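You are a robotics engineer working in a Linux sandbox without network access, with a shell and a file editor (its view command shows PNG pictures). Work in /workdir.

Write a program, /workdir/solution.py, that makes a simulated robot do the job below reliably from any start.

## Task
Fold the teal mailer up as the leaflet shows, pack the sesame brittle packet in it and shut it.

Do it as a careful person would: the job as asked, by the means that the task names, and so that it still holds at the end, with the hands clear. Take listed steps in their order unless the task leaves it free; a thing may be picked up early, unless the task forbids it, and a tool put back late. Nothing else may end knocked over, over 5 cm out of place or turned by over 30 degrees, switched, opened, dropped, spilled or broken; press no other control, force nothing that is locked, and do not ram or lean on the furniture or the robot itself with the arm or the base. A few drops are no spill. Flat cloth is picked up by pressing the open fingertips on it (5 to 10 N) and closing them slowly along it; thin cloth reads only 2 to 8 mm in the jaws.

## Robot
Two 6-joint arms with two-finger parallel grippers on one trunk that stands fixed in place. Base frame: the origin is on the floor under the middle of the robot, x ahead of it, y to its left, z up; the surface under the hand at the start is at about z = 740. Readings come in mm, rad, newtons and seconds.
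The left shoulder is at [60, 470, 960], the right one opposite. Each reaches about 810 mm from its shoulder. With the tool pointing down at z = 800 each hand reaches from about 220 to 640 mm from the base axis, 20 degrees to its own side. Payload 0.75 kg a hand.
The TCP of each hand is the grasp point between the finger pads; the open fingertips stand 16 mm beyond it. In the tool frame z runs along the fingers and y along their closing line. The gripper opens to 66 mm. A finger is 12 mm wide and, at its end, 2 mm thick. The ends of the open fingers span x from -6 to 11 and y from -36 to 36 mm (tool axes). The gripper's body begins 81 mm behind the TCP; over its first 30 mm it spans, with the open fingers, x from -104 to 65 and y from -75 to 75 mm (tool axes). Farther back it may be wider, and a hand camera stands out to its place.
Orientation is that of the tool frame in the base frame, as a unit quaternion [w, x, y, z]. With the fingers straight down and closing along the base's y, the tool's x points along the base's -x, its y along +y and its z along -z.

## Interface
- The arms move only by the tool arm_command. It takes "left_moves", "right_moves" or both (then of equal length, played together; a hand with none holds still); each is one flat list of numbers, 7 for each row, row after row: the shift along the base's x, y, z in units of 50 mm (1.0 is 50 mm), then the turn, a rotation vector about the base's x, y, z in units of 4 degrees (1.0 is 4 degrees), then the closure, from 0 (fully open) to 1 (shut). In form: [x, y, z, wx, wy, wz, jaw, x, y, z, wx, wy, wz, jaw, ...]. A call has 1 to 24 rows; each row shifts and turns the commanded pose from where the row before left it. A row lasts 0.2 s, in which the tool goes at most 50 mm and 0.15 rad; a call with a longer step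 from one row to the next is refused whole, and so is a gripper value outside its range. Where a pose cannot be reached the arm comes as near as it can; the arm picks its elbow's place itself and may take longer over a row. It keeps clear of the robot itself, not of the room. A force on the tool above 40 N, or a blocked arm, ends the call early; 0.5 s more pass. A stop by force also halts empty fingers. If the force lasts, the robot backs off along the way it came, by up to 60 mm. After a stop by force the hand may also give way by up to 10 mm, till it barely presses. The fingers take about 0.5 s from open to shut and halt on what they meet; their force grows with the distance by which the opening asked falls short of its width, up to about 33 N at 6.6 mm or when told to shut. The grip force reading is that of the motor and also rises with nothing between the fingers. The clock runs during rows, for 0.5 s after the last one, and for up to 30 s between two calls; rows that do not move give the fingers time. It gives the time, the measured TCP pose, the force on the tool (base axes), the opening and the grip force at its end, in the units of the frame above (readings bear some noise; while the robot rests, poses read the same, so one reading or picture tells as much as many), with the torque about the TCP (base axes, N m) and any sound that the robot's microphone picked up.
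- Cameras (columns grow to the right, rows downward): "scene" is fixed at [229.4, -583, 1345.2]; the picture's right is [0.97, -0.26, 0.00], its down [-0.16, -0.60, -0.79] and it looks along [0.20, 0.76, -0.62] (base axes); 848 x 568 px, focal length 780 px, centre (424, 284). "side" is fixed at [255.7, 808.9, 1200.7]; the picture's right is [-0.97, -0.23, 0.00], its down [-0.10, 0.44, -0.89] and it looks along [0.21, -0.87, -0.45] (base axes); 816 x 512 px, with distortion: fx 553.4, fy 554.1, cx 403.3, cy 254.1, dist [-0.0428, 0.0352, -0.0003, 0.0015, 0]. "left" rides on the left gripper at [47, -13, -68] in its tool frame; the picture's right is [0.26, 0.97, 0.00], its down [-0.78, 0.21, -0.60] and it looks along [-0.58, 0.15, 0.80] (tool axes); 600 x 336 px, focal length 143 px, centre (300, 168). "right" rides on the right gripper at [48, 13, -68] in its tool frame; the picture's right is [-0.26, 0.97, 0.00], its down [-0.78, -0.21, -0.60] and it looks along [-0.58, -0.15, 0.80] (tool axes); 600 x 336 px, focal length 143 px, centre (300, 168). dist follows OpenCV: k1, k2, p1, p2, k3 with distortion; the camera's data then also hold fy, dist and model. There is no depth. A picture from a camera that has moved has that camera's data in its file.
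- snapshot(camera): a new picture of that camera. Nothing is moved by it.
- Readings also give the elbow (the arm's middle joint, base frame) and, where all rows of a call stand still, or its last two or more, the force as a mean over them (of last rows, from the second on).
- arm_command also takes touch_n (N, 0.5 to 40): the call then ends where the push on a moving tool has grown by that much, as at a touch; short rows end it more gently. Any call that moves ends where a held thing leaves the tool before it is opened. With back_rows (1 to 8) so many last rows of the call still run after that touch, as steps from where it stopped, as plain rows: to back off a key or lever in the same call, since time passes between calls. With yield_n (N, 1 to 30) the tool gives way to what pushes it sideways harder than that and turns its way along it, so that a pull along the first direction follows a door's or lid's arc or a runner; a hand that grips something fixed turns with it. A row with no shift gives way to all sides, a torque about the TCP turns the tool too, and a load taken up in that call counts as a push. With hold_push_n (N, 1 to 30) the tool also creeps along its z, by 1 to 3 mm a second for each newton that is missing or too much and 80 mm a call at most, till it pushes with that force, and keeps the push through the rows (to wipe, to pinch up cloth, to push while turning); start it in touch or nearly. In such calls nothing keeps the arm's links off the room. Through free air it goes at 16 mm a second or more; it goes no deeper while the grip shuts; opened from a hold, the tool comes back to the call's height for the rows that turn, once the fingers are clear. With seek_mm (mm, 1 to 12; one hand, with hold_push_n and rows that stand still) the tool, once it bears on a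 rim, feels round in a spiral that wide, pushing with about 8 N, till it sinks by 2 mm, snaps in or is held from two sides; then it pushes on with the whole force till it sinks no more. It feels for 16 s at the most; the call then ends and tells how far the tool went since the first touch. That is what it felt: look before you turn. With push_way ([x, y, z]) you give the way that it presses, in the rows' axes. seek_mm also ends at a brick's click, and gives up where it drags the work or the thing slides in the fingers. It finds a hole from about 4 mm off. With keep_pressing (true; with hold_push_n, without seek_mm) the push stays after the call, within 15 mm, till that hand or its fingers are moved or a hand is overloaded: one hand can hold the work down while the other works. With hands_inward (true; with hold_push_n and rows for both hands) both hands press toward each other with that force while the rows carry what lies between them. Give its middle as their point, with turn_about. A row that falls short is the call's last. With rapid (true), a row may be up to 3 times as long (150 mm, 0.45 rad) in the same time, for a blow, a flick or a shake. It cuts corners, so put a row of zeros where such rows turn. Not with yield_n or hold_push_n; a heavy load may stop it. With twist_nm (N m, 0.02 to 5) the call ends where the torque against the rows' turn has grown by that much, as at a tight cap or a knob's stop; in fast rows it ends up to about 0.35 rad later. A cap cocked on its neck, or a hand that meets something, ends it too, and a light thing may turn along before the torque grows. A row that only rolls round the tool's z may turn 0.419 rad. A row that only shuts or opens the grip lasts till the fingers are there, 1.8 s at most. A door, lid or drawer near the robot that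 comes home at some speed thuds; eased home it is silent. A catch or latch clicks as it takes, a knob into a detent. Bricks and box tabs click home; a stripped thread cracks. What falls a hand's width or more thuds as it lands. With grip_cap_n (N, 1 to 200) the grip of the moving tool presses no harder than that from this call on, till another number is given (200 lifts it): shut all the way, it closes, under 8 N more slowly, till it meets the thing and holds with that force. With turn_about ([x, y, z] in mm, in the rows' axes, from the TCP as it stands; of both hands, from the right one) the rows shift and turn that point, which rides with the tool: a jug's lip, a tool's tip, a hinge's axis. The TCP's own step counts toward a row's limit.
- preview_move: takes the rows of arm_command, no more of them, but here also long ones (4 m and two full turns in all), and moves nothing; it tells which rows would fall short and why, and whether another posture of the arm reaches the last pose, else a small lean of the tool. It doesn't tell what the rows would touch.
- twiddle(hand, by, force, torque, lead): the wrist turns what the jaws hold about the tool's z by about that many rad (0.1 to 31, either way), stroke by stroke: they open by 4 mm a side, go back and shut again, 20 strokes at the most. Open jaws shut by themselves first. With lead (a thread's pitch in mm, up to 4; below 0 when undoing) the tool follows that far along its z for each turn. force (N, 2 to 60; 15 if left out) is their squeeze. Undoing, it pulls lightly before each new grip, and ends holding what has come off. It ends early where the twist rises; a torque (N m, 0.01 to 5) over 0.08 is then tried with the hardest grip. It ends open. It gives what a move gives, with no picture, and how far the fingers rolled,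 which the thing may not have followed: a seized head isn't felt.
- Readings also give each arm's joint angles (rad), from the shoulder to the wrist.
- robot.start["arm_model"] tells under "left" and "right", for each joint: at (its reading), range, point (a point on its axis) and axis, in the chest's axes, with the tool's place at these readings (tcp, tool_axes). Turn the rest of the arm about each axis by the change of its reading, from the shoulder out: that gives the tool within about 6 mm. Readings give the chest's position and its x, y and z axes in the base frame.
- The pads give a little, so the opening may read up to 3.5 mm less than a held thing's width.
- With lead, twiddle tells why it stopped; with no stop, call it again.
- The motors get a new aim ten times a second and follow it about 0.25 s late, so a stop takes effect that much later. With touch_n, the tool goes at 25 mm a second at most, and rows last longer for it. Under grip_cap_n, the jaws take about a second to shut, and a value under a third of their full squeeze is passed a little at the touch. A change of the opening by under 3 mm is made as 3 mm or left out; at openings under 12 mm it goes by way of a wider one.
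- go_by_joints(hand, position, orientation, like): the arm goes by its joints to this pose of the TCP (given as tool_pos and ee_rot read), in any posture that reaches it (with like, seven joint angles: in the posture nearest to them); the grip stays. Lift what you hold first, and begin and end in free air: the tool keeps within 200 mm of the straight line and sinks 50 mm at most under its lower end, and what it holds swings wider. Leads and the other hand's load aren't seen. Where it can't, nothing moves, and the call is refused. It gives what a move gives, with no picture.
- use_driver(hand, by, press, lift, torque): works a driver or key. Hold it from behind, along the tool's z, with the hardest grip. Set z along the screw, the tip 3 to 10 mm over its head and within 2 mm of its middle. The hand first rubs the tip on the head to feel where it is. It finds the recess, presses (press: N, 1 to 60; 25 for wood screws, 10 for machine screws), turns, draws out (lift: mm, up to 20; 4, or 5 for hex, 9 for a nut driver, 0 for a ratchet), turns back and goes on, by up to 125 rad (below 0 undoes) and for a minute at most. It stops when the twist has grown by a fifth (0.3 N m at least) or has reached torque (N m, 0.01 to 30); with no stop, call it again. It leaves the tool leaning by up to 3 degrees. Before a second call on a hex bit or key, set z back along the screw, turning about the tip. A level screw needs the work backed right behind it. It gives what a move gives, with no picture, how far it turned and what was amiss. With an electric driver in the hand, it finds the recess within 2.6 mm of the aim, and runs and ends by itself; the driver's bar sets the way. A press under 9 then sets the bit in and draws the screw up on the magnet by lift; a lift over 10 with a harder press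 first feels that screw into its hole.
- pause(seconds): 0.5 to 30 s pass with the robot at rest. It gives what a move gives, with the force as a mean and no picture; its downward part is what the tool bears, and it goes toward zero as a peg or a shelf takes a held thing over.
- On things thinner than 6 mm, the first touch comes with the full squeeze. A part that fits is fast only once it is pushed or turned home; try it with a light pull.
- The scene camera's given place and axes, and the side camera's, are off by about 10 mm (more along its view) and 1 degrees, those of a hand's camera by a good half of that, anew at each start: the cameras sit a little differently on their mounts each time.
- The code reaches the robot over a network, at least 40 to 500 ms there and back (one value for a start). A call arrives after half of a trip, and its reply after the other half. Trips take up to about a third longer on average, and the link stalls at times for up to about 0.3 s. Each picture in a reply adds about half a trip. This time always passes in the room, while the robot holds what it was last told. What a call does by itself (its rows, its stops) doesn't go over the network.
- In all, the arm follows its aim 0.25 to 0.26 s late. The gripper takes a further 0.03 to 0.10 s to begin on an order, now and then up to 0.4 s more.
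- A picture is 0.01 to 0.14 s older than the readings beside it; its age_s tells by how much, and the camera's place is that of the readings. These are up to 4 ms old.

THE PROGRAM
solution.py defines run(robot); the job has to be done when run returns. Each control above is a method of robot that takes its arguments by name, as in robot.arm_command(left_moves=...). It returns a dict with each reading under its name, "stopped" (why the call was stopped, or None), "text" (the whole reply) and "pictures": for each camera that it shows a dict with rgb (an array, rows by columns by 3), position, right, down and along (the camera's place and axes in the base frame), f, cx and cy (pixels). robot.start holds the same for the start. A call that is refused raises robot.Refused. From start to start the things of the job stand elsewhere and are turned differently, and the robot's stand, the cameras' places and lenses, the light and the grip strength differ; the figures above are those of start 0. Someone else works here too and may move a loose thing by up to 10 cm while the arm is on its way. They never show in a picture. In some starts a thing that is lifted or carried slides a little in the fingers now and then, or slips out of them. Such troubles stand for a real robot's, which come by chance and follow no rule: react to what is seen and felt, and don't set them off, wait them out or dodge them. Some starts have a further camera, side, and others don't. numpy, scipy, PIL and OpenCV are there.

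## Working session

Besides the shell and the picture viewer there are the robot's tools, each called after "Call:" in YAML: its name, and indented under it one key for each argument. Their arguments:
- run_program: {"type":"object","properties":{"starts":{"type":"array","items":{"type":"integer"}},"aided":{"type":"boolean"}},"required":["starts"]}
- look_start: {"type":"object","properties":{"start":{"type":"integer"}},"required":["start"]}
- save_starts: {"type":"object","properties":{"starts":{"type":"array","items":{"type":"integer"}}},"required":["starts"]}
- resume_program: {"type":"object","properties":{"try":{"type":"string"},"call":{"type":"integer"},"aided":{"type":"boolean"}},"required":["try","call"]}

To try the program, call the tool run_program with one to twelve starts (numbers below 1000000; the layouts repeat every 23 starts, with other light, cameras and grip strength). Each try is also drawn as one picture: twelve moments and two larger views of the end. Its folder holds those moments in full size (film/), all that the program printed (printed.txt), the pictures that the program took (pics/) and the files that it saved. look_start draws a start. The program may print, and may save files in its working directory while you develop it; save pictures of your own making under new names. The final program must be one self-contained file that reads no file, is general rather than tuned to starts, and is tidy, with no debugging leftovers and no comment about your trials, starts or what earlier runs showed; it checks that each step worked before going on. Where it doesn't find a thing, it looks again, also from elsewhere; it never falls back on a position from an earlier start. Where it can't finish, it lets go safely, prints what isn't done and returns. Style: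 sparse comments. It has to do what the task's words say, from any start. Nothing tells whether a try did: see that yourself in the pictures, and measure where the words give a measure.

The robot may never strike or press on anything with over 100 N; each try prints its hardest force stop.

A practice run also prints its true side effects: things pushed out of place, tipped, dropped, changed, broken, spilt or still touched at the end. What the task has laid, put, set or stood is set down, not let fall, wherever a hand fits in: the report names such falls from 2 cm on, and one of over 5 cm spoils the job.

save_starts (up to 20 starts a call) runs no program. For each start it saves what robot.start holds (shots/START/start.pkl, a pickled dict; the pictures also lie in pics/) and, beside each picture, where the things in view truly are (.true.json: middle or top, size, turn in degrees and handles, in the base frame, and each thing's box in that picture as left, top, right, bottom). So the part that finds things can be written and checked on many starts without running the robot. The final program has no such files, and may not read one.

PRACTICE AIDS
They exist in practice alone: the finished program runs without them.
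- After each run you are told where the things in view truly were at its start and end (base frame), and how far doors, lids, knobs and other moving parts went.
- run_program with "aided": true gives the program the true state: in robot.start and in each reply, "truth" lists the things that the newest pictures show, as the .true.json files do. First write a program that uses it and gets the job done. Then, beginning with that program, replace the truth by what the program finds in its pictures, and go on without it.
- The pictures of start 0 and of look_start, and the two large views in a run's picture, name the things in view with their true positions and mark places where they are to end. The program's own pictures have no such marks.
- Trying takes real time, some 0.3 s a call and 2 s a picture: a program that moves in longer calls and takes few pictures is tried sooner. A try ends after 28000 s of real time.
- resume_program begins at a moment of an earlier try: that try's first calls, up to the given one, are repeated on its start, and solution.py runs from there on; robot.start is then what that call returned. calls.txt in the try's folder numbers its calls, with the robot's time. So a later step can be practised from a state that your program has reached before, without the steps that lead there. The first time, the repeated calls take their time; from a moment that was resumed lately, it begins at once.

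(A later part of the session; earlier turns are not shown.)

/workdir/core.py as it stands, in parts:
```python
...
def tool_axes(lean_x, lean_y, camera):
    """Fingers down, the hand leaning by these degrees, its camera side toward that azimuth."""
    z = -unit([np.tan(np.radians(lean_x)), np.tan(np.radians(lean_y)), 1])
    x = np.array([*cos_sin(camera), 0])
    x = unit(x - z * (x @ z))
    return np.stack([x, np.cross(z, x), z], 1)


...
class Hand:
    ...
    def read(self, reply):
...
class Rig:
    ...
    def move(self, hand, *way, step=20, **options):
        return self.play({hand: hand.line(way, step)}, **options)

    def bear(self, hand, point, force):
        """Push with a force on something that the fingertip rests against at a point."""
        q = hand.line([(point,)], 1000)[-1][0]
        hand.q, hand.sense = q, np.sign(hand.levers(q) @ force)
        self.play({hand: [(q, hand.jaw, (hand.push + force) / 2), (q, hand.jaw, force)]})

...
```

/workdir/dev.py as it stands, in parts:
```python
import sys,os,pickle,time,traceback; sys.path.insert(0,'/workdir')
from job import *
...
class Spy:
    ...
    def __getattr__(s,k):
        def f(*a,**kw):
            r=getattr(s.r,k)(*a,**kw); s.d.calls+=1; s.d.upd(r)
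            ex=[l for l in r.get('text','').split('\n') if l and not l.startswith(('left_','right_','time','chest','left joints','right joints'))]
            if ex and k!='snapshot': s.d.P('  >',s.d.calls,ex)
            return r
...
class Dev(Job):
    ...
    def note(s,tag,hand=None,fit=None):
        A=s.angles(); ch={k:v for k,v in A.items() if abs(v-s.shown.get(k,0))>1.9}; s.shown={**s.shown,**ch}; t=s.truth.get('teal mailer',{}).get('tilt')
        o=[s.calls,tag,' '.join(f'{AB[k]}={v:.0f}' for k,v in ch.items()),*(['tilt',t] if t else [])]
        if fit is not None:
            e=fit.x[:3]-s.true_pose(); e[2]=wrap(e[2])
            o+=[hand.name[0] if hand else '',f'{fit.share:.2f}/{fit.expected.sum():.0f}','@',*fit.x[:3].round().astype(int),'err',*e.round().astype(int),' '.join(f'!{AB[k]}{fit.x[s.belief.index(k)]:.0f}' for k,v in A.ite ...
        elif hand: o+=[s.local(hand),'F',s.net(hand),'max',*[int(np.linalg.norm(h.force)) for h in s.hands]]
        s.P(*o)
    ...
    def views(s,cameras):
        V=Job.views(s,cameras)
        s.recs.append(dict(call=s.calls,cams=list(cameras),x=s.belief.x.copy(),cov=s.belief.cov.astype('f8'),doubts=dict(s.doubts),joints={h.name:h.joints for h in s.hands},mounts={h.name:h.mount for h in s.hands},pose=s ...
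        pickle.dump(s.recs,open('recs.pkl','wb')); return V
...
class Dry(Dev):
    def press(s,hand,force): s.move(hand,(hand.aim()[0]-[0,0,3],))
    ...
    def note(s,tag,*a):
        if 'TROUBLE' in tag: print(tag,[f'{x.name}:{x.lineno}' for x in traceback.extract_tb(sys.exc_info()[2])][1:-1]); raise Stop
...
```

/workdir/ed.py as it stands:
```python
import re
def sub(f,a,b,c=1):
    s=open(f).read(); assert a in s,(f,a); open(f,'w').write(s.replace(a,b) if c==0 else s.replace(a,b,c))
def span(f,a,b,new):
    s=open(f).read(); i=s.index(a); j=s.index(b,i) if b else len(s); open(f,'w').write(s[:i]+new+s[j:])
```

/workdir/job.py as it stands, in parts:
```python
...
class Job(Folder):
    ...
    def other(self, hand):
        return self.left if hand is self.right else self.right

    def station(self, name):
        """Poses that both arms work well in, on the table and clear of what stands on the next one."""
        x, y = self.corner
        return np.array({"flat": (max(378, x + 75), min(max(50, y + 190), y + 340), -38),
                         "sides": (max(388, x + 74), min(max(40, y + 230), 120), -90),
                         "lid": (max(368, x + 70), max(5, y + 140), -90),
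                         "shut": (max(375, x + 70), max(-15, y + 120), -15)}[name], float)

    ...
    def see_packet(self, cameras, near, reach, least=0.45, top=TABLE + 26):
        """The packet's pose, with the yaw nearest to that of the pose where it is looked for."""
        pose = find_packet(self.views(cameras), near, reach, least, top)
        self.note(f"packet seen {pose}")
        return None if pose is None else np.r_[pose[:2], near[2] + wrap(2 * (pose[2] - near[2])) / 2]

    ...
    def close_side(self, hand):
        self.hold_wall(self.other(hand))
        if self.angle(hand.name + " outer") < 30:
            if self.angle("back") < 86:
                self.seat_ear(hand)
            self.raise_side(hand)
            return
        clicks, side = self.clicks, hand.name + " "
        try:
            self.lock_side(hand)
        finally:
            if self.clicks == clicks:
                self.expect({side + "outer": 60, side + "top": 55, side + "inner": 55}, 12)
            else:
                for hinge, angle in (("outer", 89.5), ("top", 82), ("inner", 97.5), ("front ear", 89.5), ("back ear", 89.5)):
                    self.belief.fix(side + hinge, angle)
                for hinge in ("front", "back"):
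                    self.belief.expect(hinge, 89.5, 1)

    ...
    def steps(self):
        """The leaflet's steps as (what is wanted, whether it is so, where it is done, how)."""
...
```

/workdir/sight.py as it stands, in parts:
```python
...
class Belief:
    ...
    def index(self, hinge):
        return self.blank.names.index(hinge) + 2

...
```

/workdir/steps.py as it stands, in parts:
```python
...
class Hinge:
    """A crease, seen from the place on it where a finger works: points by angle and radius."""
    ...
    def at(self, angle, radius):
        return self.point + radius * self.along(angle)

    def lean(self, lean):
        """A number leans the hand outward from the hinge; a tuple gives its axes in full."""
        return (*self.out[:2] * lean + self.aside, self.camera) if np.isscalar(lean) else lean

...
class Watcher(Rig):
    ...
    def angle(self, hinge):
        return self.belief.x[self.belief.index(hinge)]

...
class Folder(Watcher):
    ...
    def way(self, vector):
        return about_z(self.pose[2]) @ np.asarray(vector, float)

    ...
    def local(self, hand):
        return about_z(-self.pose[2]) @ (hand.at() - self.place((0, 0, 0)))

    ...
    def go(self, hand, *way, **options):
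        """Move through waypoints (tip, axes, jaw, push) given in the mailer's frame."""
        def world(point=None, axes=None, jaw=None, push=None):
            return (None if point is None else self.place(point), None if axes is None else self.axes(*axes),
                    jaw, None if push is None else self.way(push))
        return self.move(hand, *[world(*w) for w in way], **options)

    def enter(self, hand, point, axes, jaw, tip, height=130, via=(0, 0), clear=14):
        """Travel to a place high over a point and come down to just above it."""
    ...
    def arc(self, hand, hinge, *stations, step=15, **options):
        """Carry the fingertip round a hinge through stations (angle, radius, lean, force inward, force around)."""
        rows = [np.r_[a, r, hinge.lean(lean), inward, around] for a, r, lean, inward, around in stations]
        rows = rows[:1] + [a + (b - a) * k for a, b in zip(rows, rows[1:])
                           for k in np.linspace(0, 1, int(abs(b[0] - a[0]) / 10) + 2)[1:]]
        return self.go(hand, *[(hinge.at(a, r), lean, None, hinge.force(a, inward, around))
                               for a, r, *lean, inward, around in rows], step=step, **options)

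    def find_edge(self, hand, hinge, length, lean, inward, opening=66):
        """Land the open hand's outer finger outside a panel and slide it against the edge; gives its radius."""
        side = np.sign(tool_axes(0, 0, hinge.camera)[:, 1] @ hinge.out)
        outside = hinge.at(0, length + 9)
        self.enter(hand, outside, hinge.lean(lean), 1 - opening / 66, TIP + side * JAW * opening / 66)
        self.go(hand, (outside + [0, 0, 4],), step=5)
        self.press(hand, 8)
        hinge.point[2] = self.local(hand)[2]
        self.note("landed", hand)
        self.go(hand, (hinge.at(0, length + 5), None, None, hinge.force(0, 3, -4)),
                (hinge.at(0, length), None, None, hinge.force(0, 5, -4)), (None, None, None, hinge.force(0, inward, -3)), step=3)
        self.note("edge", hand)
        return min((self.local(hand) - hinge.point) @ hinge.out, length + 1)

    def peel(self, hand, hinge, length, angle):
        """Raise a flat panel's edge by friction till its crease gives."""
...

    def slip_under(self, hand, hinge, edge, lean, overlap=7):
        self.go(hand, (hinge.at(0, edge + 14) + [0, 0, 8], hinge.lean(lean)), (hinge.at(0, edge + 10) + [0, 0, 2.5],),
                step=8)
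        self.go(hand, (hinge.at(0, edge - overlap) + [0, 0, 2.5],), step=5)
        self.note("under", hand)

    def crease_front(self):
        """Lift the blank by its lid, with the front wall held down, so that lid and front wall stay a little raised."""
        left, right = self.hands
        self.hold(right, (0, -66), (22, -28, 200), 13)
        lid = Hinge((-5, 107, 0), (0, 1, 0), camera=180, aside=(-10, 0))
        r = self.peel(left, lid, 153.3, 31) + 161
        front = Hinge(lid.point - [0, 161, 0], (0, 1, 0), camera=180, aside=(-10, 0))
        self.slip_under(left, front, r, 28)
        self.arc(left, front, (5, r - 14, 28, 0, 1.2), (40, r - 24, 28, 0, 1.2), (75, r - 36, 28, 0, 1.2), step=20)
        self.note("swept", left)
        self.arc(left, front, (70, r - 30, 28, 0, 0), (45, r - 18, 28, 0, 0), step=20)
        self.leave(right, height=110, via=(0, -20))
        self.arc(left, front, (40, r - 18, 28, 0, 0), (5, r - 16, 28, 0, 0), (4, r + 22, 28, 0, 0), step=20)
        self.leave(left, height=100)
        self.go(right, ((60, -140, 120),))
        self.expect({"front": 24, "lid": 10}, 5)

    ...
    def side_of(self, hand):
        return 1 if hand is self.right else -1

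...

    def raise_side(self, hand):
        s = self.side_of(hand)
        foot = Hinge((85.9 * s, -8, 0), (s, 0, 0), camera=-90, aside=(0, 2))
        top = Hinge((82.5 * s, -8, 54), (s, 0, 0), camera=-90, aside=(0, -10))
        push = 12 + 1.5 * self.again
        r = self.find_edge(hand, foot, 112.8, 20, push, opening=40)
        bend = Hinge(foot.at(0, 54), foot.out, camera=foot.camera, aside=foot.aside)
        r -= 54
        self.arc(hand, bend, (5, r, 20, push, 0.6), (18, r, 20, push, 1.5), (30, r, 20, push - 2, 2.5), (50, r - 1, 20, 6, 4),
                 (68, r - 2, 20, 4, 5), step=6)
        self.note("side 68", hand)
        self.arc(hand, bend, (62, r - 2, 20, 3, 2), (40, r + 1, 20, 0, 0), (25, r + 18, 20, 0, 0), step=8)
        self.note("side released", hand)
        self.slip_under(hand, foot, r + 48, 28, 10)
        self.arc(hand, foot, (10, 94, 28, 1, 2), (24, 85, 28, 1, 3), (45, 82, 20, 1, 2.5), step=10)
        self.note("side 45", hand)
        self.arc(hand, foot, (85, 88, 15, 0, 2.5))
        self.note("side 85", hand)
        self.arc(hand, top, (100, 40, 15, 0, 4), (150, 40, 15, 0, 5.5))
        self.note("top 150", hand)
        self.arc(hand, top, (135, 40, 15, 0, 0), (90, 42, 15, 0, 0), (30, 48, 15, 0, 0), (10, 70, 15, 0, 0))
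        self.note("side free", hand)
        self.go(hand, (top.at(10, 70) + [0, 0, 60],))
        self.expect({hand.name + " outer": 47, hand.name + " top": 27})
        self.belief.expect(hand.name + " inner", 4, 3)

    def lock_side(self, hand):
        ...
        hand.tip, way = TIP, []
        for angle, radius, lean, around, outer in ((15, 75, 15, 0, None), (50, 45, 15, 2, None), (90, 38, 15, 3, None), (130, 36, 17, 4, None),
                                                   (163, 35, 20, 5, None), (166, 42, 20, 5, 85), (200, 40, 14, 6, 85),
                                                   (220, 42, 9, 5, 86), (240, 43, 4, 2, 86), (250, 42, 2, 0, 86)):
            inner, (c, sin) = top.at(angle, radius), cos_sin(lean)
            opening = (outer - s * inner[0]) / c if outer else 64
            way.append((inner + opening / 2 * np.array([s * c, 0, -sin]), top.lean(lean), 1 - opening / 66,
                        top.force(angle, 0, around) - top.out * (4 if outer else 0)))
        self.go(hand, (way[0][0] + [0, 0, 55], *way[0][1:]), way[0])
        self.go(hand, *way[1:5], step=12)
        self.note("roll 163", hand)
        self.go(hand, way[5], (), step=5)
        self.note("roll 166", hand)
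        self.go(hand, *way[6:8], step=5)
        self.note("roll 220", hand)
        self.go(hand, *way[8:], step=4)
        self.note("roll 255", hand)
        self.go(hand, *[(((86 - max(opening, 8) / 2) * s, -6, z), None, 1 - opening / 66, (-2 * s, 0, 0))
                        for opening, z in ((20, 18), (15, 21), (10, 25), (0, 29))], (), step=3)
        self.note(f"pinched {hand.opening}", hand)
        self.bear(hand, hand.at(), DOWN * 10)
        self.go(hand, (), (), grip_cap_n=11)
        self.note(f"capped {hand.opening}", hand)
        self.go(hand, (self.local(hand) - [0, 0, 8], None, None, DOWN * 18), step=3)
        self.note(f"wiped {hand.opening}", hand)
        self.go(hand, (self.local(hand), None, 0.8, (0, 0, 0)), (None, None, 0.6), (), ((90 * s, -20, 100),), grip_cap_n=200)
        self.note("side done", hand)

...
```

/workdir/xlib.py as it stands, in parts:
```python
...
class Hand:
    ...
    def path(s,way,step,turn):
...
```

```bash
cd /workdir && python3 - <<'E'
import sys; sys.path.insert(0,'/workdir')
from ed import *
sub('dev.py',"'right joints'))]","'right joints','stops so far'))]")
E
cat > sm <<'E'
#!/bin/bash
for R in /workdir/runs/$1*; do echo "#### $(basename $R)"; grep -E "TROUBLE|>|LEFT|STOP|doubt|try [1-9]" $R/log.txt | grep -Ev "stops so far|click, click|side wall locked try 1|lid shut try 1|held thing|doubt \['tuck'\]|doubt \['(left|right) wing'\] +[0-9./]+ @[^!]*$" | cut -c1-${2:-110} | head -${3:-7}; done
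E
chmod +x sm
for s in 1 8 15 3; do echo "## $s"; grep -v "stops so far" runs/062_start$s/log.txt | sed -n '/left side wall locked try 0/,/left side wall locked try 2\|right side wall/p' | grep -Ev " look |under|side 45|side 85|released"| cut -c1-105; done
```

```text
## 1
== 237 the left side wall locked try 0 cpu 24 
243 seated be-=91 B=93 [-81.9   9.6  31. ] F [3 6 6] max 9 15
251 landed  [-209.7   -9.4    1.6] F [-4 -3 20] max 21 15
252 edge  [-197.    -6.2    2.3] F [-14  -6  11] max 19 17
253 side 68 o-=12 t-=16 i-=43 [-157.9   -6.8   52.5] F [-7 -7  2] max 10 16
259 top 150 be-=90 o-=90 t-=34 i-=43 [-47.   -8.1  71.3] F [-9 -4  3] max 10 15
260 side free be-=88 o-=47 t-=14 i-=21 [-148.8   -5.    68.9] F [ 5  6 -1] max 8 15
265 inspect   0.87/312 @ 378 65 -90 err -3 2 0 !t-32 !i-5
== 265 the left side wall locked try 1 cpu 25 
267 roll 163 be-=90 o-=90 t-=51 i-=45 [-80.5  -5.5  50.1] F [1 3 6] max 6 15
268 roll 166 t-=53 i-=40 [-65.2  -6.5  53.4] F [-14  -8   7] max 17 17
269 roll 220 t-=65 i-=78 [-70.4  -4.7  24. ] F [-10  -4   6] max 12 15
270 roll 255 i-=104 [-78.1  -2.8  17.4] F [-16  -8   9] max 20 18
271 pinched 8.5 t-=62 i-=118 F=92 tilt 2 [-82.8  -6.7  22.7] F [  8   8 -14] max 17 17
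273 capped 8.5  [-83.1  -7.1  20.1] F [ 9  7 12] max 16 16
274 wiped 9.2  [-83.5  -7.3  14.1] F [-1  0 24] max 24 16
275 side done be-=87 o-=52 t-=35 i-=68 [-87.5 -18.1  97.5] F [ 0  1 -6] max 6 16
279 doubt ['left top', 'left inner']   0.84/343 @ 377 65 -89 err -3 2 0 !t-49 !i-55
279 inspect   0.84/343 @ 377 65 -89 err -3 2 0 !t-49 !i-55
== 279 the left side wall locked try 2 cpu 31 
## 8
== 236 the left side wall locked try 0 cpu 13 
242 seated B=90 [-83.5   5.5  27.5] F [6 7 7] max 11 14
249 landed  [-207.    -9.5    2.4] F [ 3  0 12] max 12 14
250 edge  [-197.3   -7.8    3.1] F [-14  -8   8] max 17 14
251 side 68 i-=21 [-155.9  -10.1   54.8] F [-5 -8  1] max 9 15
257 top 150 o-=90 t-=24 i-=55 [-47.7 -10.   71.4] F [-10  -6   4] max 11 16
258 side free o-=46 t-=8 i-=26 [-150.   -10.2   64.5] F [2 3 3] max 4 16
263 inspect   0.85/423 @ 379 71 -90 err 3 -1 0 !t-31 !i-5
== 263 the left side wall locked try 1 cpu 14 
265 roll 163 o-=90 t-=35 i-=60 [-80.   -8.6  51.1] F [0 1 6] max 5 16
266 roll 166 fe-=94 be-=93 [-65.5  -9.4  53. ] F [-14  -8   7] max 17 17
267 roll 220 i-=109 [-71.5  -6.9  22.2] F [-11  -5   6] max 13 16
  > 268 ['stopped in row 6 (left hand): the held thing left the tool; the commanded pose is now the measu
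271 roll 255 fe-=90 be-=90 i-=129 [-77.   -4.8  16.7] F [-12  -7   8] max 16 19
272 pinched 8.0 F=91 t-=57 i-=122 tilt 2 [-85.1  -9.3  18.4] F [ 10   8 -10] max 15 18
274 capped 8.8 t-=60 i-=120 [-85.4  -9.8  16.1] F [7 7 9] max 13 15
275 wiped 9.2  [-85.2 -10.5   6.7] F [ 6  6 18] max 20 16
276 side done o-=52 be-=88 t-=33 i-=75 [-89.9 -20.8  99.1] F [-2  0 -6] max 6 16
280 doubt ['left top', 'left inner']   0.85/454 @ 377 72 -89 err 3 -1 0 !t-52 !i-56
280 inspect   0.85/454 @ 377 72 -89 err 3 -1 0 !t-52 !i-56
== 280 the left side wall locked try 2 cpu 20 
## 15
== 249 the left side wall locked try 0 cpu 17 
255 seated B=93 [-83.4  11.2  30.4] F [ 5  9 13] max 16 15
262 landed  [-209.2   -7.2    3. ] F [ 1  2 14] max 14 15
263 edge  [-197.9   -5.8    3.1] F [-13  -8  11] max 18 16
264 side 68 t-=3 i-=16 [-157.5   -8.2   55.1] F [-5 -7  1] max 8 16
270 top 150 t-=37 o-=90 i-=44 [-50.   -7.5  70.1] F [-9 -5  4] max 10 16
271 side free t-=16 o-=46 i-=20 [-151.8   -7.3   66.1] F [ 6  6 -4] max 10 16
276 inspect   0.86/450 @ 385 76 -87 err 5 -3 -1 !t-32 !i-5
== 276 the left side wall locked try 1 cpu 18 
278 roll 163 t-=57 o-=90 i-=42 [-83.   -4.8  49.4] F [0 2 6] max 6 15
279 roll 166 i-=37 [-65.9  -5.8  52.9] F [-13  -7   6] max 15 16
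280 roll 220 t-=70 i-=76 [-70.3  -5.4  21.3] F [-7 -4  5] max 9 17
281 roll 255 t-=76 i-=92 [-77.7  -4.1  15. ] F [-15  -8   7] max 18 16
282 pinched 8.4 fe-=90 F=92 t-=69 i-=111 tilt 3 [-84.6  -8.2  20.3] F [ 10   7 -15] max 19 17
284 capped 8.4  tilt 2 [-85.2  -8.6  18.4] F [ 9  6 11] max 15 14
285 wiped 8.6 t-=74 i-=106 [-84.9  -7.4  16.1] F [-1 -2 31] max 31 13
286 side done  [-90.2 -19.8 100.5] F [-1  0 -6] max 6 15
290 doubt ['left outer', 'left top', 'left inner']   0.87/428 @ 383 78 -86 err 5 -2 -1 !t-55 !i-54
290 inspect   0.88/465 @ 383 78 -86 err 5 -2 -1 !t-96 !i-17
== 290 the left side wall locked try 2 cpu 24 
## 3
== 232 the left side wall locked try 0 cpu 14 
238 seated B=93 [-83.    6.9  28.4] F [4 7 8] max 11 16
246 landed  [-208.6   -7.2    1.5] F [ 2  2 14] max 14 15
247 edge  [-197.5   -5.3    1.9] F [-15  -7  12] max 19 16
248 side 68 t-=58 i-=16 [-158.8   -4.9   56.3] F [-9 -7  6] max 13 17
254 top 150 o-=85 t-=65 i-=13 [-46.7  -8.8  71.5] F [-9 -5  3] max 10 16
255 side free o-=41 t-=31 i-=4 [-152.    -8.2   65.6] F [ 8  7 -5] max 11 17
260 inspect   0.88/447 @ 379 38 -89 err 5 -1 0 
== 260 the left side wall locked try 1 cpu 15 
262 roll 163 o-=87 t-=77 i-=13 [-80.8  -6.2  51.3] F [2 2 6] max 6 17
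263 roll 166 o-=90 i-=10 [-66.4  -7.7  53. ] F [-15  -8   6] max 17 18
264 roll 220 t-=99 i-=40 [-71.4  -4.5  24.3] F [-10  -4   7] max 13 17
265 roll 255 i-=58 [-76.2  -3.4  19.2] F [-16  -8   8] max 19 16
266 pinched 8.3 t-=71 i-=109 [-84.7  -6.1  21.6] F [  9   7 -15] max 18 18
268 capped 8.8 t-=74 i-=106 [-85.2  -6.   21.1] F [ 3  2 10] max 10 17
  > 269 ['heard: click, click']
269 wiped 9.4 t-=82 i-=99 [-85.7  -8.4   8.7] F [ 8  4 12] max 15 15
270 side done  [-89.9 -19.6  99.6] F [ 1  1 -6] max 6 16
274 inspect   0.85/414 @ 378 39 -88 err 5 -1 0 
== 274 the right side wall locked try 0 cpu 15 
```

```bash
cd /workdir && for s in 4 22; do echo "## $s"; grep -v "stops so far" runs/062_start$s/log.txt | sed -n '/left side wall locked try 0/,/right side wall/p' | grep -E "==|seated|landed|edge|side 68|side rel|TROUBLE"| cut -c1-100; done; for s in 6 11 14 17 18 21; do echo "## $s";  awk '/side wall locked try 0/{p=1} /try 1/{p=0} /lid wing/{p=0} p' runs/062_start$s/log.txt | grep -E "edge|side 68" | cut -c5-70 | paste - -; done
```

```text
## 4
== 247 the left side wall locked try 0 cpu 15 
253 seated be-=85 B=85 [-85.8   6.8  30.5] F [ 5  7 10] max 12 15
262 landed  [-212.6  -12.9    0.6] F [ 5  8 13] max 16 16
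263 edge  [-196.4  -11.5    1.6] F [-9 -7  3] max 11 17
264 side 68  [-157.1  -10.5   53.6] F [-5 -8  2] max 9 16
265 side released  [-208.3   -8.4   33.6] F [ 6  9 -6] max 12 17
== 276 the left side wall locked try 1 cpu 20 
282 seated be-=91 B=93 [-82.2   9.9  35. ] F [ 8 10 12] max 17 17
291 landed  [-214.   -13.8    0.2] F [ 6  9 11] max 15 16
292 edge  [-195.9  -11.     2.1] F [-11  -8   3] max 13 17
293 side 68  [-157.9  -10.6   52.1] F [-6 -7  2] max 9 16
294 side released  [-207.9   -8.3   33.7] F [ 5  9 -5] max 11 17
== 305 the left side wall locked try 2 cpu 24 
311 seated be-=91 B=93 [-82.3   9.6  34. ] F [ 2  7 10] max 12 15
320 landed  [-215.9  -14.5    0.4] F [ 6  9 12] max 16 16
321 edge  [-195.9   -9.6    3.2] F [-11  -7   3] max 13 17
322 side 68  [-157.1  -10.3   52.9] F [-6 -8  0] max 9 17
323 side released  [-208.3   -8.2   34.3] F [ 5  9 -6] max 11 17
== 334 the left side wall locked try 3 cpu 28 
340 seated be-=91 B=93 [-82.7  10.4  34.6] F [ 6  9 13] max 17 15
349 landed  [-213.3  -10.9    0.4] F [ 4  7 13] max 15 16
350 edge  [-195.5   -8.6    2.6] F [-13  -7   2] max 14 17
351 side 68 i-=17 t-=52 [-159.9   -6.3   54.1] F [-9 -7  4] max 11 18
352 side released i-=3 t-=23 [-207.4   -6.4   33. ] F [ 5  9 -5] max 11 17
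== 363 the left side wall locked try 4 cpu 29 
== 377 the right side wall locked try 0 cpu 29 
## 22
== 247 the left side wall locked try 0 cpu 21 
253 seated be-=92 B=93 [-81.3   8.4  29.7] F [5 9 9] max 14 17
261 landed  [-208.7   -6.8    1.6] F [-1  4 20] max 20 16
262 TROUBLE stopped in row 6 (left hand): the force on the tool passed its limit at 40 N (the readin
== 275 the left side wall locked try 1 cpu 22 
288 landed  [-209.2   -8.     1.7] F [ 0 -1 18] max 18 17
289 edge  [-196.8   -6.3    3.2] F [-11  -5   5] max 13 18
290 side 68  [-156.3   -8.6   54.1] F [-1 -1 -7] max 6 17
291 side released  [-205.9   -6.2   33.1] F [2 2 5] max 5 16
== 302 the left side wall locked try 2 cpu 27 
309 landed i-=25 [-209.6   -8.6    1.2] F [ 0  4 18] max 17 17
310 TROUBLE stopped in row 6 (left hand): the force on the tool passed its limit at 40 N (the readin
== 323 the left side wall locked try 3 cpu 28 
336 landed  [-209.2   -7.5    1.3] F [-1  3 19] max 19 14
337 TROUBLE stopped in row 6 (left hand): the force on the tool passed its limit at 40 N (the readin
== 350 the left side wall locked try 4 cpu 28 
363 landed  [-207.7   -9.1    1.2] F [-1  4 21] max 21 15
364 TROUBLE stopped in row 6 (left hand): the force on the tool passed its limit at 40 N (the readin
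## 6
edge  [-196.8   -8.2    1.8] F [-15 -11  12] max 21 16	side 68 i-=24 [-155.3   -8.3   55.3] F [-2 -4 -5] max 6 15
## 11
edge  [-197.6   -7.6    2.2] F [-14 -11   6] max 18 18	side 68 o-=7 t-=54 i-=9 [-158.2   -7.5   55.3] F [-8 -7  2] max 10
edge  [196.8  -7.5   2.6] F [15 -7  4] max 18 16	side 68 t+=23 i+=15 o+=23 [157.4  -7.   55. ] F [11 -7  2] max 14 
## 14
edge  [-198.1   -8.8    2.6] F [-12  -6   4] max 14 17	side 68 t-=58 i-=15 [-160.5   -7.1   57. ] F [-8 -6  5] max 11 17
edge  [196.1  -8.3   1.3] F [12 -9  4] max 15 15	side 68 t+=19 o+=24 i+=14 [159.3  -6.9  52.8] F [11 -8  3] max 15 
## 17
edge  [-196.3   -7.1    2.5] F [-16 -10   8] max 20 18	side 68 i-=15 t-=22 o-=23 [-157.8   -6.6   53.7] F [-9 -6  3] max 
edge  [196.8  -9.1   2.5] F [14 -8  4] max 17 17	side 68 o+=24 i+=14 t+=21 [159.1  -8.2  54.3] F [11 -7  3] max 16 
## 18
edge  [-197.3   -8.4    2.4] F [-15 -11   9] max 20 16	side 68 o-=23 t-=21 i-=14 [-159.2   -7.1   53.5] F [-11  -8   4] m
edge  [195.3  -7.2   1. ] F [14 -9  5] max 16 17	side 68 i+=14 t+=23 o+=21 [157.6  -7.2  50.7] F [10 -6  3] max 15 
## 21
edge  [-197.1   -6.5    1.8] F [-13  -6   5] max 14 17	side 68 i-=16 t-=57 [-158.    -6.    56.8] F [-9 -9  7] max 14 16
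edge  tilt 1 [196.6 -10.8   2. ] F [ 15 -10   6] max 14 19	side 68 i+=13 t+=30 o+=18 [159.3 -10.9  51.8] F [11 -8  3] max 14 
```

```bash
cd /workdir && cat > /tmp/e.py <<'E'
import sys; sys.path.insert(0,'/workdir')
from ed import *
s=open('/workdir/steps.py').read()
a=s.index("    def raise_side(self, hand):"); b=s.index('        self.note("side 85", hand)')
s=s[:a]+'''    def raise_side(self, hand, holder):
        """Get a fingertip under the side flap while the other hand lifts the box's front, and raise the flap."""
        s, grip = self.side_of(hand), holder.at()
        foot = Hinge((85.9 * s, -16, 0), (s, 0, 0), camera=-90, aside=(0, 2))
        top = Hinge((82.5 * s, -10, 54), (s, 0, 0), camera=-90, aside=(0, -10))
        self.enter(hand, foot.at(0, 127), foot.lean(32), 1 - 42 / 66, TIP + JAW * 42 / 66 * np.sign(tool_axes(0, 0, -90)[0, 1] * s))
        self.move(holder, (grip, None, None, (0, 0, 0)), (grip - DOWN * (24 + 2 * self.again),), step=6)
        self.note("lifted", holder)
        self.slip_under(hand, foot, 113, 32, 9, 4)
        self.move(holder, (grip - DOWN * 2,), step=6)
        self.press(holder, 11)
        self.note("lowered", holder)
        self.arc(hand, foot, (3, 104, 32, 0, 0.5), (15, 101, 32, 1, 2), (27, 98, 30, 1, 2.5), step=10)
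        self.note("side 27", hand)
        self.arc(hand, foot, (45, 89, 22, 0, 2.5), (85, 88, 15, 0, 2.5))
'''+s[b:]
open('/workdir/steps.py','w').write(s)
sub('steps.py','''    def slip_under(self, hand, hinge, edge, lean, overlap=7):
        self.go(hand, (hinge.at(0, edge + 14) + [0, 0, 8], hinge.lean(lean)), (hinge.at(0, edge + 10) + [0, 0, 2.5],),
                step=8)
        self.go(hand, (hinge.at(0, edge - overlap) + [0, 0, 2.5],), step=5)''','''    def slip_under(self, hand, hinge, edge, lean, overlap=7, height=2.5):
        self.go(hand, (hinge.at(0, edge + 14) + [0, 0, 8], hinge.lean(lean)), (hinge.at(0, edge + 10) + [0, 0, height],),
                step=8)
        self.go(hand, (hinge.at(0, edge - overlap) + [0, 0, height],), step=5)''')
sub('steps.py',"self.press(hand, 8)","self.press(hand, 6)")
sub('job.py',"self.raise_side(hand)","self.raise_side(hand, self.other(hand))")
sub('steps.py','''        self.go(hand, *[(((86 - max(opening, 8) / 2) * s, -6, z), None, 1 - opening / 66, (-2 * s, 0, 0))
                        for opening, z in ((20, 18), (15, 21), (10, 25), (0, 29))], (), step=3)
        self.note(f"pinched {hand.opening}", hand)
        self.bear(hand, hand.at(), DOWN * 10)
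        self.go(hand, (), (), grip_cap_n=11)
        self.note(f"capped {hand.opening}", hand)
        self.go(hand, (self.local(hand) - [0, 0, 8], None, None, DOWN * 18), step=3)
        self.note(f"wiped {hand.opening}", hand)
''','''        clicks = self.clicks
        for squeeze in (11, 15, 19):
            self.go(hand, *[(((86 - max(opening, 8) / 2) * s, -6, z), None, 1 - opening / 66, (-2 * s, 0, 0))
                            for opening, z in ((20, 18), (15, 21), (10, 25), (0, 29))], (), step=3, grip_cap_n=200)
            self.note(f"pinched {hand.opening}", hand)
            self.bear(hand, hand.at(), DOWN * 10)
            self.go(hand, (), (), grip_cap_n=squeeze)
            self.go(hand, (self.local(hand) - [0, 0, 8], None, None, DOWN * 18), step=3)
            self.note(f"wiped {hand.opening}", hand)
            if self.clicks > clicks:
                break
            self.go(hand, (self.local(hand), None, 1 - 20 / 66, (0, 0, 0)), ())
''')
E
python3 /tmp/e.py && ./sol "" && ./dd 1 22 14 && ./sol "left lid wing" 062_start22:247
```

```text
1 (187, -160) dry ok 316
   raise_side:370 Rcyl=3 | slip_under:212 Rcyl=0 | slip_under:214 Rcyl=1 | raise_side:377 Rcyl=15
22 (187, -110) dry ok 321
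   fold_ear:343 Lq5=15 | fold_ear:347 Lq5=14 | lock_side:402 Lq5=17 | lock_side:404 Lq5=17 | raise_side:370 Rcyl=3 | slip_under:212 Rcyl=0 | slip_under:214 Rcyl=1 | raise_side:377 Rcyl=15 | raise_side:381 hands=8 | raise_side:383 hands=8
14 (237, -260) dry ok 308
   
```

Call:
resume_program:
  try: "062_start22"
  call: 247
  aided: true

```text
start 22: the program ran to its end; ended at 533 s after 79 calls; force stops 0; side effects: gift mailer front is still touched; picture: runs/063_start22/film.png
truly, at the start (base frame, mm): teal mailer middle [309.0, 197.0, 741.0], turned -66.0 degrees; sesame brittle packet middle [512.0, 37.0, 753.0], turned 0.0 degrees; teal mailer inside top [313.0, 198.0, 743.0], turned -66.0 degrees; cartridge stopper middle [325.0, -585.0, 771.0], turned 90.0 degrees; spout stand middle [325.0, -625.0, 753.0], turned -90.0 degrees; water filter base middle [454.0, -440.0, 769.0], turned -90.0 degrees; teal mailer left back ear middle [338.0, 326.0, 741.0], turned to 0.0 degrees (shut 90.0, open 0.0); teal mailer left inner wall middle [239.0, 353.0, 741.0], turned to 0.0 degrees (shut 90.0, open 0.0); teal mailer left lid wing middle [417.0, 348.0, 741.0], turned to 0.0 degrees (shut 90.0, open 0.0); teal mailer left wall top middle [251.0, 326.0, 741.0], turned to 0.0 degrees (shut 90.0, open 0.0); holder bar middle [385.0, 521.0, 750.0], turned -180.0 degrees; teal mailer left outer wall middle [263.0, 299.0, 741.0], turned to -0.0 degrees (shut 90.0, open 0.0); holder bar middle [385.0, 573.0, 750.0], turned -180.0 degrees; upper tier middle [475.0, -850.0, 756.0], turned -180.0 degrees; teal mailer back wall middle [383.0, 230.0, 741.0], turned to -0.0 degrees (shut 90.0, open 0.0); teal mailer lid middle [454.0, 262.0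, 741.0], turned to -0.0 degrees (shut 90.0, open 0.0)
truly, at the end (base frame, mm): teal mailer middle [365.0, 122.0, 742.0], turned -88.0 degrees; sesame brittle packet middle [523.0, -99.0, 753.0], turned 45.0 degrees; teal mailer inside top [369.0, 122.0, 743.0], turned -88.0 degrees; teal mailer front wall middle [311.0, 121.0, 768.0], turned to 90.3 degrees (shut 90.0, open 0.0); teal mailer right wall top middle [367.0, 39.0, 795.0], turned to 81.6 degrees (shut 90.0, open 0.0); teal mailer left wall top middle [362.0, 205.0, 795.0], turned to 84.2 degrees (shut 90.0, open 0.0); teal mailer left inner wall middle [363.0, 201.0, 769.0], turned to 95.0 degrees (shut 90.0, open 0.0); teal mailer left outer wall middle [362.0, 208.0, 768.0], turned to 89.5 degrees (shut 90.0, open 0.0); teal mailer right inner wall middle [367.0, 43.0, 770.0], turned to 97.6 degrees (shut 90.0, open 0.0); teal mailer right front ear middle [337.0, 39.0, 767.0], turned to 89.5 degrees (shut 90.0, open 0.0); teal mailer right outer wall middle [367.0, 36.0, 768.0], turned to 89.5 degrees (shut 90.0, open 0.0); teal mailer right back ear middle [398.0, 40.0, 767.0], turned to 89.5 degrees (shut 90.0, open 0.0); teal mailer right lid wing middle [447.0, 30.0, 842.0], turned to 0.1 degrees (shut 90.0, open 0.0); teal mailer back wall middle [419.0, 123.0, 768.0], turned to 89.2 degrees (shut 90.0, open 0.0); teal mailer lid middle [444.0, 124.0, 841.0], turned to -27.6 degrees (shut 90.0, open 0.0); teal mailer left lid wing middle [442.0, 218.0, 842.0], turned to -0.0 degrees (shut 90.0, open 0.0)
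truly, parts that move: teal mailer left back ear turns from 90 (shut) to 0 (open) degrees: 0 at the start, -70.7 to 152.1 on the way, 89.5 at the end; teal mailer left inner wall turns from 90 (shut) to 0 (open) degrees: 0 at the start, -0.1 to 105 on the way, 95 at the end; teal mailer left lid wing turns from 90 (shut) to 0 (open) degrees: 0 at the start, 0 to 0 on the way, -0 at the end; teal mailer left wall top turns from 90 (shut) to 0 (open) degrees: 0 at the start, -0.1 to 99.1 on the way, 84.2 at the end; teal mailer left outer wall turns from 90 (shut) to 0 (open) degrees: -0 at the start, -0 to 90.5 on the way, 89.5 at the end; teal mailer back wall turns from 90 (shut) to 0 (open) degrees: -0 at the start, -0.2 to 160 on the way, 89.2 at the end; teal mailer lid turns from 90 (shut) to 0 (open) degrees: -0 at the start, -58.8 to 24.2 on the way, -27.6 at the end; teal mailer left front ear turns from 90 (shut) to 0 (open) degrees: -0 at the start, -8.2 to 155.4 on the way, 89.5 at the end
```

```bash
cd /workdir; ./lg 105 1 " look |roll"
```

```text
#### 063_start22
== 247 the left side wall locked try 0 cpu 0 [ 189. -108.]
253 seated be-=91 B=93 [-82.    7.9  29.1] F [5 8 7] max 11 16
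259 lifted F=79 tilt 11 [ 33.1 -55.3  58.8] F [-1  1 -6] max 7 6
261 under B=91 tilt 12 [-189.9  -16.9    3.1] F [-4 -7  4] max 8 6
263 lowered i-=2 t-=3 o-=5 F=89 [ 33.2 -56.5  37.8] F [ 6 -3 15] max 7 16
264 side 27 i-=9 t-=10 o-=22 [-172.3  -15.6   45.9] F [-2 -2 -8] max 8 16
265 side 85 i-=6 o-=80 [-92.7 -16.1  88.4] F [-8 -8  1] max 11 16
266 top 150 be-=90 i-=13 t-=61 o-=90 [-47.8 -11.8  70.8] F [-9 -6  4] max 11 15
267 side free be-=88 i-=2 t-=28 o-=47 [-150.2  -14.1   65. ] F [3 3 2] max 4 16
272 inspect   0.86/396 @ 374 118 -89 err 6 -4 0 
== 272 the left side wall locked try 1 cpu 1 [ 189. -108.]
278 pinched 8.4 i-=105 t-=75 tilt 1 [-82.6  -7.8  23.4] F [  9   7 -13] max 17 18
  > 281 ['heard: click, click']
281 wiped 9.1 i-=96 t-=84 [-82.9  -9.7  11.6] F [ 7  7 13] max 16 17
282 side done  [-89.5 -23.3  99.3] F [ 0 -1 -7] max 6 15
286 inspect   0.84/418 @ 372 119 -88 err 6 -3 0 
== 286 the right side wall locked try 0 cpu 1 [ 189. -108.]
293 clamped  [-33.7 -52.8  38. ] F [ 2  3 17] max 17 9
298 lifted  [-32.5 -55.1  61.4] F [-2  0 -8] max 7 5
300 under t+=-0 o+=-2 tilt 1 [190. -18.   4.] F [ 8 -8  4] max 6 12
303 lowered i+=2 t+=3 o+=6 [-33.7 -54.9  37.9] F [ 0  2 18] max 18 9
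304 side 27 i+=9 t+=10 o+=22 [173.9 -17.6  46.2] F [ 4  0 -8] max 17 8
305 side 85 i+=5 t+=6 o+=83 be+=89 [ 93.5 -20.3  86.9] F [ 17 -12  -1] max 18 20
306 top 150 i+=13 t+=63 o+=90 [ 49.4 -14.2  69.5] F [17 -8  2] max 17 19
307 side free i+=2 t+=30 o+=47 be+=85 [150.8 -12.7  65.1] F [-13   9  -4] max 16 16
312 inspect   0.88/342 @ 372 119 -88 err 6 -4 0 
== 312 the right side wall locked try 1 cpu 2 
318 pinched 8.4 i+=109 t+=71 [ 83.4 -10.5  20.9] F [-22  12 -12] max 18 28
  > 321 ['heard: click, click']
321 wiped 9.2 i+=99 t+=81 [ 83.9 -14.3   7.2] F [-2  1 17] max 14 16
322 side done  [ 88.5 -22.9 100. ] F [-2  3 -5] max 17 6
326 inspect   0.82/368 @ 371 118 -89 err 6 -4 -1 
== 326 the left lid wing folded try 0 cpu 3 
STOP
END 326 [365. 122. -88.] {'be-': 90, 'i-': 95, 'w-': 0, 't-': 84, 'o-': 90, 'B': 89, 'lid': -28, 'fe-': 9
```

```bash
cd /workdir && cat > /tmp/e.py <<'E'
import sys; sys.path.insert(0,'/workdir')
from ed import *
sub('steps.py',"self.enter(hand, foot.at(0, 127), foot.lean(32),","self.enter(hand, foot.at(0, 126), foot.lean(26),")
sub('steps.py',"""        self.move(holder, (grip, None, None, (0, 0, 0)), (grip - DOWN * (24 + 2 * self.again),), step=6)""","""        lift = (18 if self.angle(holder.name + " inner") > 90 else 24) + 2 * self.again
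        self.move(holder, (grip, None, None, (0, 0, 0)), (grip - DOWN * lift,), step=6)""")
sub('steps.py',"self.slip_under(hand, foot, 113, 32, 9, 4)","self.slip_under(hand, foot, 112, 26, 7, 4)")
sub('steps.py',"(3, 104, 32, 0, 0.5), (15, 101, 32, 1, 2), (27, 98, 30, 1, 2.5)","(3, 105, 26, 0, 0.5), (15, 102.5, 26, 1, 2), (27, 99, 26, 1, 2.5)")
sub('steps.py',"(45, 89, 22, 0, 2.5)","(45, 90, 20, 0, 2.5)")
sub('job.py',"min(max(40, y + 230), 120)","min(max(40, y + 238), 120)")
E
python3 /tmp/e.py && ./sol "" && ./dd 1 22; grep -c . runs/062_start17/log.txt; sed -n '/front wall creased try 0/,/front wall up/p' runs/062_start17/log.txt | grep -Ev " look |inspect|dragged" | cut -c1-100
```

```text
1 (187, -160) dry ok 316
   slip_under:212 Rcyl=14
22 (187, -110) dry ok 321
   fold_ear:343 Lq5=15 | fold_ear:347 Lq5=14 | lock_side:403 Lq5=17 | lock_side:405 Lq5=17 | raise_side:370 Rcyl=10 | slip_under:212 Rcyl=10 | slip_under:214 Rcyl=10 | raise_side:382 hands=8 | raise_side:384 hands=8
254
== 29 the front wall creased try 0 cpu 6 [ 189. -252.]
93 hold  [  1.9 -66.5   4.8] F [-1  7 14] max 4 15
99 landed  [ -6.3 268.5   1.7] F [-2 -1 11] max 11 16
100 edge  [ -6.2 259.9   2. ] F [10 13 -3] max 16 18
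101 peel B=8 lid=18 T=7 [ -8.9 241.7  78.4] F [10 13 -1] max 16 20
102 peeled B=-1 lid=1 T=1 [ -4.3 276.2  25.2] F [-12  -5   2] max 12 18
104 under  [ -4.1 258.8   4.2] F [13  9 -6] max 16 18
106 swept lid=3 tilt 1 [ -3.8  16.2 270.9] F [-14   1  -4] max 15 17
== 115 the front wall creased try 1 cpu 10 
121 hold  [ -0.1 -67.6   5.1] F [-1  9 13] max 5 15
128 landed  [ -7.3 267.5   1. ] F [ 9  4 15] max 18 15
129 edge  [ -5.  256.9   2. ] F [12 14 -2] max 18 17
130 peel B=9 lid=15 F=6 tilt 6 [ -9.8 219.5  70.7] F [11  5 -4] max 13 18
131 peeled B=-0 lid=6 F=0 [ -4.2 272.9  24.6] F [-12  -5   3] max 13 17
133 under  [ -4.4 250.6   3.2] F [12  6 -5] max 14 16
135 swept B=13 lid=18 o+=3 o-=2 F=60 tilt 60 [ -4.8  18.3 267.9] F [-13   3  -3] max 13 20
== 144 the front wall up try 0 cpu 11 
```

```bash
cd /workdir && python3 - <<'E'
import sys; sys.path.insert(0,'/workdir')
from ed import *
sub('steps.py',"r = self.peel(left, lid, 153.3, 31) + 161","r = self.peel(left, lid, 153.3, 32 + 2 * self.again) + 161")
E
for R in runs/06[12]*; do echo -n "$(basename $R): "; grep -E "packet seen" $R/log.txt | sed 's/packet seen//; s/\.[0-9 ]\b//g; s/  */ /g' | tr '\n' ' ' | cut -c1-200; echo -n " low:"; grep -E " look " $R/log.txt | grep -oE " 0\.[0-5][0-9]/[0-9]+" | tr '\n' ' '; echo; done
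```

```text
061_start0: 12 [ 506 -169 75. ]  14 [ 501 -168 75. ]  16 [ 503 -169 75. ]  25 [ 538 -181. 46. ]  
 low: 0.59/95  0.59/85 
061_start10: 12 [487 -65 35. ]  14 [491. -68. 35.]  16 [491 -65 37. ]  25 [ 556. -144 44. ]  430 [ 552 -141. 44. ]  432 [ 554 -141. 44. ]  448 [370. -28 -12. ]  
 low: 0.58/88  0.37/102  0.34/104  0.38/101 
061_start12: 12 [516 -89. 49. ]  14 [514 -92 49. ]  16 [516 -90 49. ]  25 [527 -97 44. ]  494 [ 528 -100 39. ]  496 [ 529 -100 39. ]  511 [368 7 -14. ] lid=-39 
 low:
061_start16: 12 [ 474. -144 5. ]  14 [ 471 -141. 5. ]  16 [ 472 -140 5. ]  26 [ 487 -224. 0. ]  426 [ 486 -230. 0. ]  428 [ 487. -230. 0.]  442 [371 -21 -15. ]  
 low: 0.59/68  0.54/98  0.58/61 
061_start2: 12 [402. -64 20. ]  14 [400 -61 21. ]  16 [402 -61. 20. ]  25 [ 556 -146 45. ]  433 [ 554. -152. 44.]  435 [ 558 -151 44. ]  450 [367 -23 -14. ]  
 low: 0.57/83  0.55/69  0.54/70 
061_start5: 12 [349 -38 9. ]  14 [356 -45. 9. ]  16 [358 -45. 9. ]  25 [ 525 -107 45. ]  
 low:
061_start7: 12 [416 -60 -49. ]  14 [416. -62. -48.]  16 [415 -59 -48. ]  24 [ 562 -133 45. ]  426 [ 562 -135. 45. ]  428 [ 562 -134 45. ]  443 [370 -19 -13. ]  
 low: 0.58/59  0.57/94  0.59/60  0.26/74 
061_start9: 12 None  17 [550. -4 -16. ]  19 [551 -0 -16. ]  24 [491 -48 0. ]  26 [493 -51 0. ]  28 [495. -49 0. ]  36 [ 564 -157 -1. ]  457 [ 552 -142 0. ]  459 [ 553 -143 0. ]  476 [367 -19 -15. ]  
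 low: 0.55/90 
062_start1: 12 [434 -50 80. ]  14 [435 -46. 79. ]  16 [435 -46 79. ]  26 [ 560 -141 45. ]  
 low:
062_start11: 12 [473 -87 68. ]  14 [472 -87 69. ]  16 [473 -88 70. ]  25 [ 527 -190 44. ]  423 [ 527. -191 44. ]  425 [ 527 -190 44. ]  440 [371. -21 -15. ]  
 low: 0.58/64  0.59/58  0.33/99 
062_start14: 12 [ 346. -154 0. ]  14 [ 352. -153. 1.]  16 [ 353 -150 1. ]  26 [ 486. -224 0. ]  411 [ 484. -215 -1. ]  413 [ 484. -215 0. ]  428 [370 -23. -14. ] lid=-41 
 low: 0.33/96  0.59/72 
062_start15: 12 [576 -49 47. ]  14 [558 -38 47. ]  16 [558. -39. 48.]  21 [485 -98 48. ]  23 [ 485 -100 48. ]  25 [485 -99 49. ]  34 [ 548 -149 44. ]  
 low: 0.44/117 
062_start17: 12 [ 379 -223 44. ]  14 [ 381 -222. 44. ]  16 [ 382 -221 44. ]  25 [ 487 -224. 0. ]  473 [ 486 -223 0. ]  475 [ 486 -223 0. ]  492 [372 -20 -15. ]  
 low: 0.59/179 
062_start18: 12 [ 530 -164. 61. ]  14 [ 530 -162 61. ]  16 [ 531. -162 61. ]  27 [ 486. -224. 0.]  434 [ 486 -223 -1. ]  436 [ 486 -225 -1. ]  452 [373 -19 -16. ]  
 low:
062_start21: 12 [344 -98 68. ]  14 [ 349 -101. 68. ]  16 [352 -99 67. ]  25 [ 557 -140 45. ]  422 [ 553. -133 45. ]  424 [ 553 -133 45. ]  439 [371 -23. -14. ]  
 low: 0.53/47 
062_start22: 12 None  17 [517 30 -1. ]  19 [520. 34 2. ]  24 [454 -25 12. ]  26 [453 -26 12. ]  28 [455. -25 12. ]  37 [ 526 -101 44. ]  
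 low:
062_start3: 12 [ 414 -141 4. ]  14 [ 415. -138 4. ]  16 [ 415 -137 5. ]  24 [ 538 -187 44. ]  418 [ 541 -195 44. ]  420 [ 542. -194 44. ]  436 [367 -24 -14. ] lid=-42 
 low: 0.59/89  0.31/78 
062_start4: 12 [ 355 -136. 16. ]  15 [ 354 -137 15. ]  17 None  20 [ 407 -170 15. ]  22 [ 405 -170. 14. ]  24 [ 407 -170 14. ]  33 [ 535 -205 -1. ]  526 [ 535 -200. 1. ]  528 [ 535 -201 1. ]  543 [375 -22 -16. ] 
 low: 0.57/73  0.53/117 
062_start6: 12 [435 -0 77. ]  14 [446 -5 77. ]  16 [444 -0 76. ]  25 [ 525 -101 45. ]  
 low:
062_start8: 12 [332 -38 -55. ]  14 [336 -42. -53. ]  16 [335 -41 -53. ]  25 [ 560. -140 44. ]  
 low:
```

```bash
cd /workdir && for R in 061_start10 061_start7 062_start11 062_start14 062_start3; do echo "## $R"; grep -B1 -A2 -E " look .* 0\.[0-3][0-9]/" runs/$R/log.txt | cut -c1-100; done | head -40
```

```text
## 061_start10
== 387 the tuck flap folded try 0 cpu 22 
391 look lid=-13 r 0.37/102 @ 363 6 -90 err 0 -3 1 
395 inspect   0.67/355 @ 362 7 -90 err -1 -2 1 
397 look  r 0.63/63 @ 362 6 -90 err -1 -2 0 
--
== 413 the packet inside try 0 cpu 24 
415 look  r 0.34/104 @ 362 5 -90 err -1 -2 1 
419 inspect   0.68/386 @ 362 5 -90 err -1 -2 1 
421 look  r 0.71/59 @ 362 5 -90 err -1 -2 1 
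--
== 453 the lid shut try 0 cpu 28 
455 look  r 0.38/101 @ 372 -25 -11 err 0 -2 1 
459 inspect   0.74/389 @ 371 -25 -11 err -1 -2 1 
461 look  r 0.72/50 @ 371 -25 -12 err -1 -2 0 
## 061_start7
== 448 the lid shut try 0 cpu 25 
450 look  r 0.26/74 @ 373 -18 -14 err 5 3 0 
454 inspect   0.77/303 @ 373 -18 -14 err 5 3 0 
456 look  r 0.69/37 @ 373 -18 -14 err 5 3 0 
## 062_start11
== 445 the lid shut try 0 cpu 23 
447 look  r 0.33/99 @ 372 -16 -16 err -1 -3 -1 
451 inspect   0.75/431 @ 373 -16 -16 err 0 -3 -1 
453 look  r 0.82/42 @ 373 -17 -16 err 0 -4 -1 
## 062_start14
== 371 the tuck flap folded try 0 cpu 18 
375 look lid=-13 r 0.33/96 @ 368 7 -89 err 8 -2 1 
379 inspect   0.71/325 @ 367 8 -89 err 8 -1 1 !w-96
381 look  r 0.63/64 @ 368 7 -89 err 9 -2 1 !w-96
## 062_start3
== 441 the lid shut try 0 cpu 21 
443 look  r 0.31/78 @ 374 -19 -15 err 5 0 0 
447 inspect   0.75/373 @ 374 -20 -15 err 5 -1 0 
449 look  r 0.63/56 @ 374 -20 -15 err 5 -1 0 
```

```bash
cd /workdir && python3 - <<'E'
import sys; sys.path.insert(0,'/workdir')
from ed import *
sub('steps.py',"""        self.go(hand, (way[0][0] + [0, 0, 55], *way[0][1:]), way[0])
""","""        if sum(self.angle(hand.name + hinge) for hinge in (" outer", " top", " inner")) > 115:
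            # The inner wall already hangs over, so the outer finger has to stand the outer wall up first.
            way[:5] = [(np.array([u * s, -6, 51]), top.lean(22), 0.03, (0, 0, 0)) for u in (145, 120, 100, 80, 62)]
        self.go(hand, (way[0][0] + [0, 0, 55], *way[0][1:]), way[0])
""")
E
./sol "right side wall" 062_start1:279
```

```text
(no output)
```

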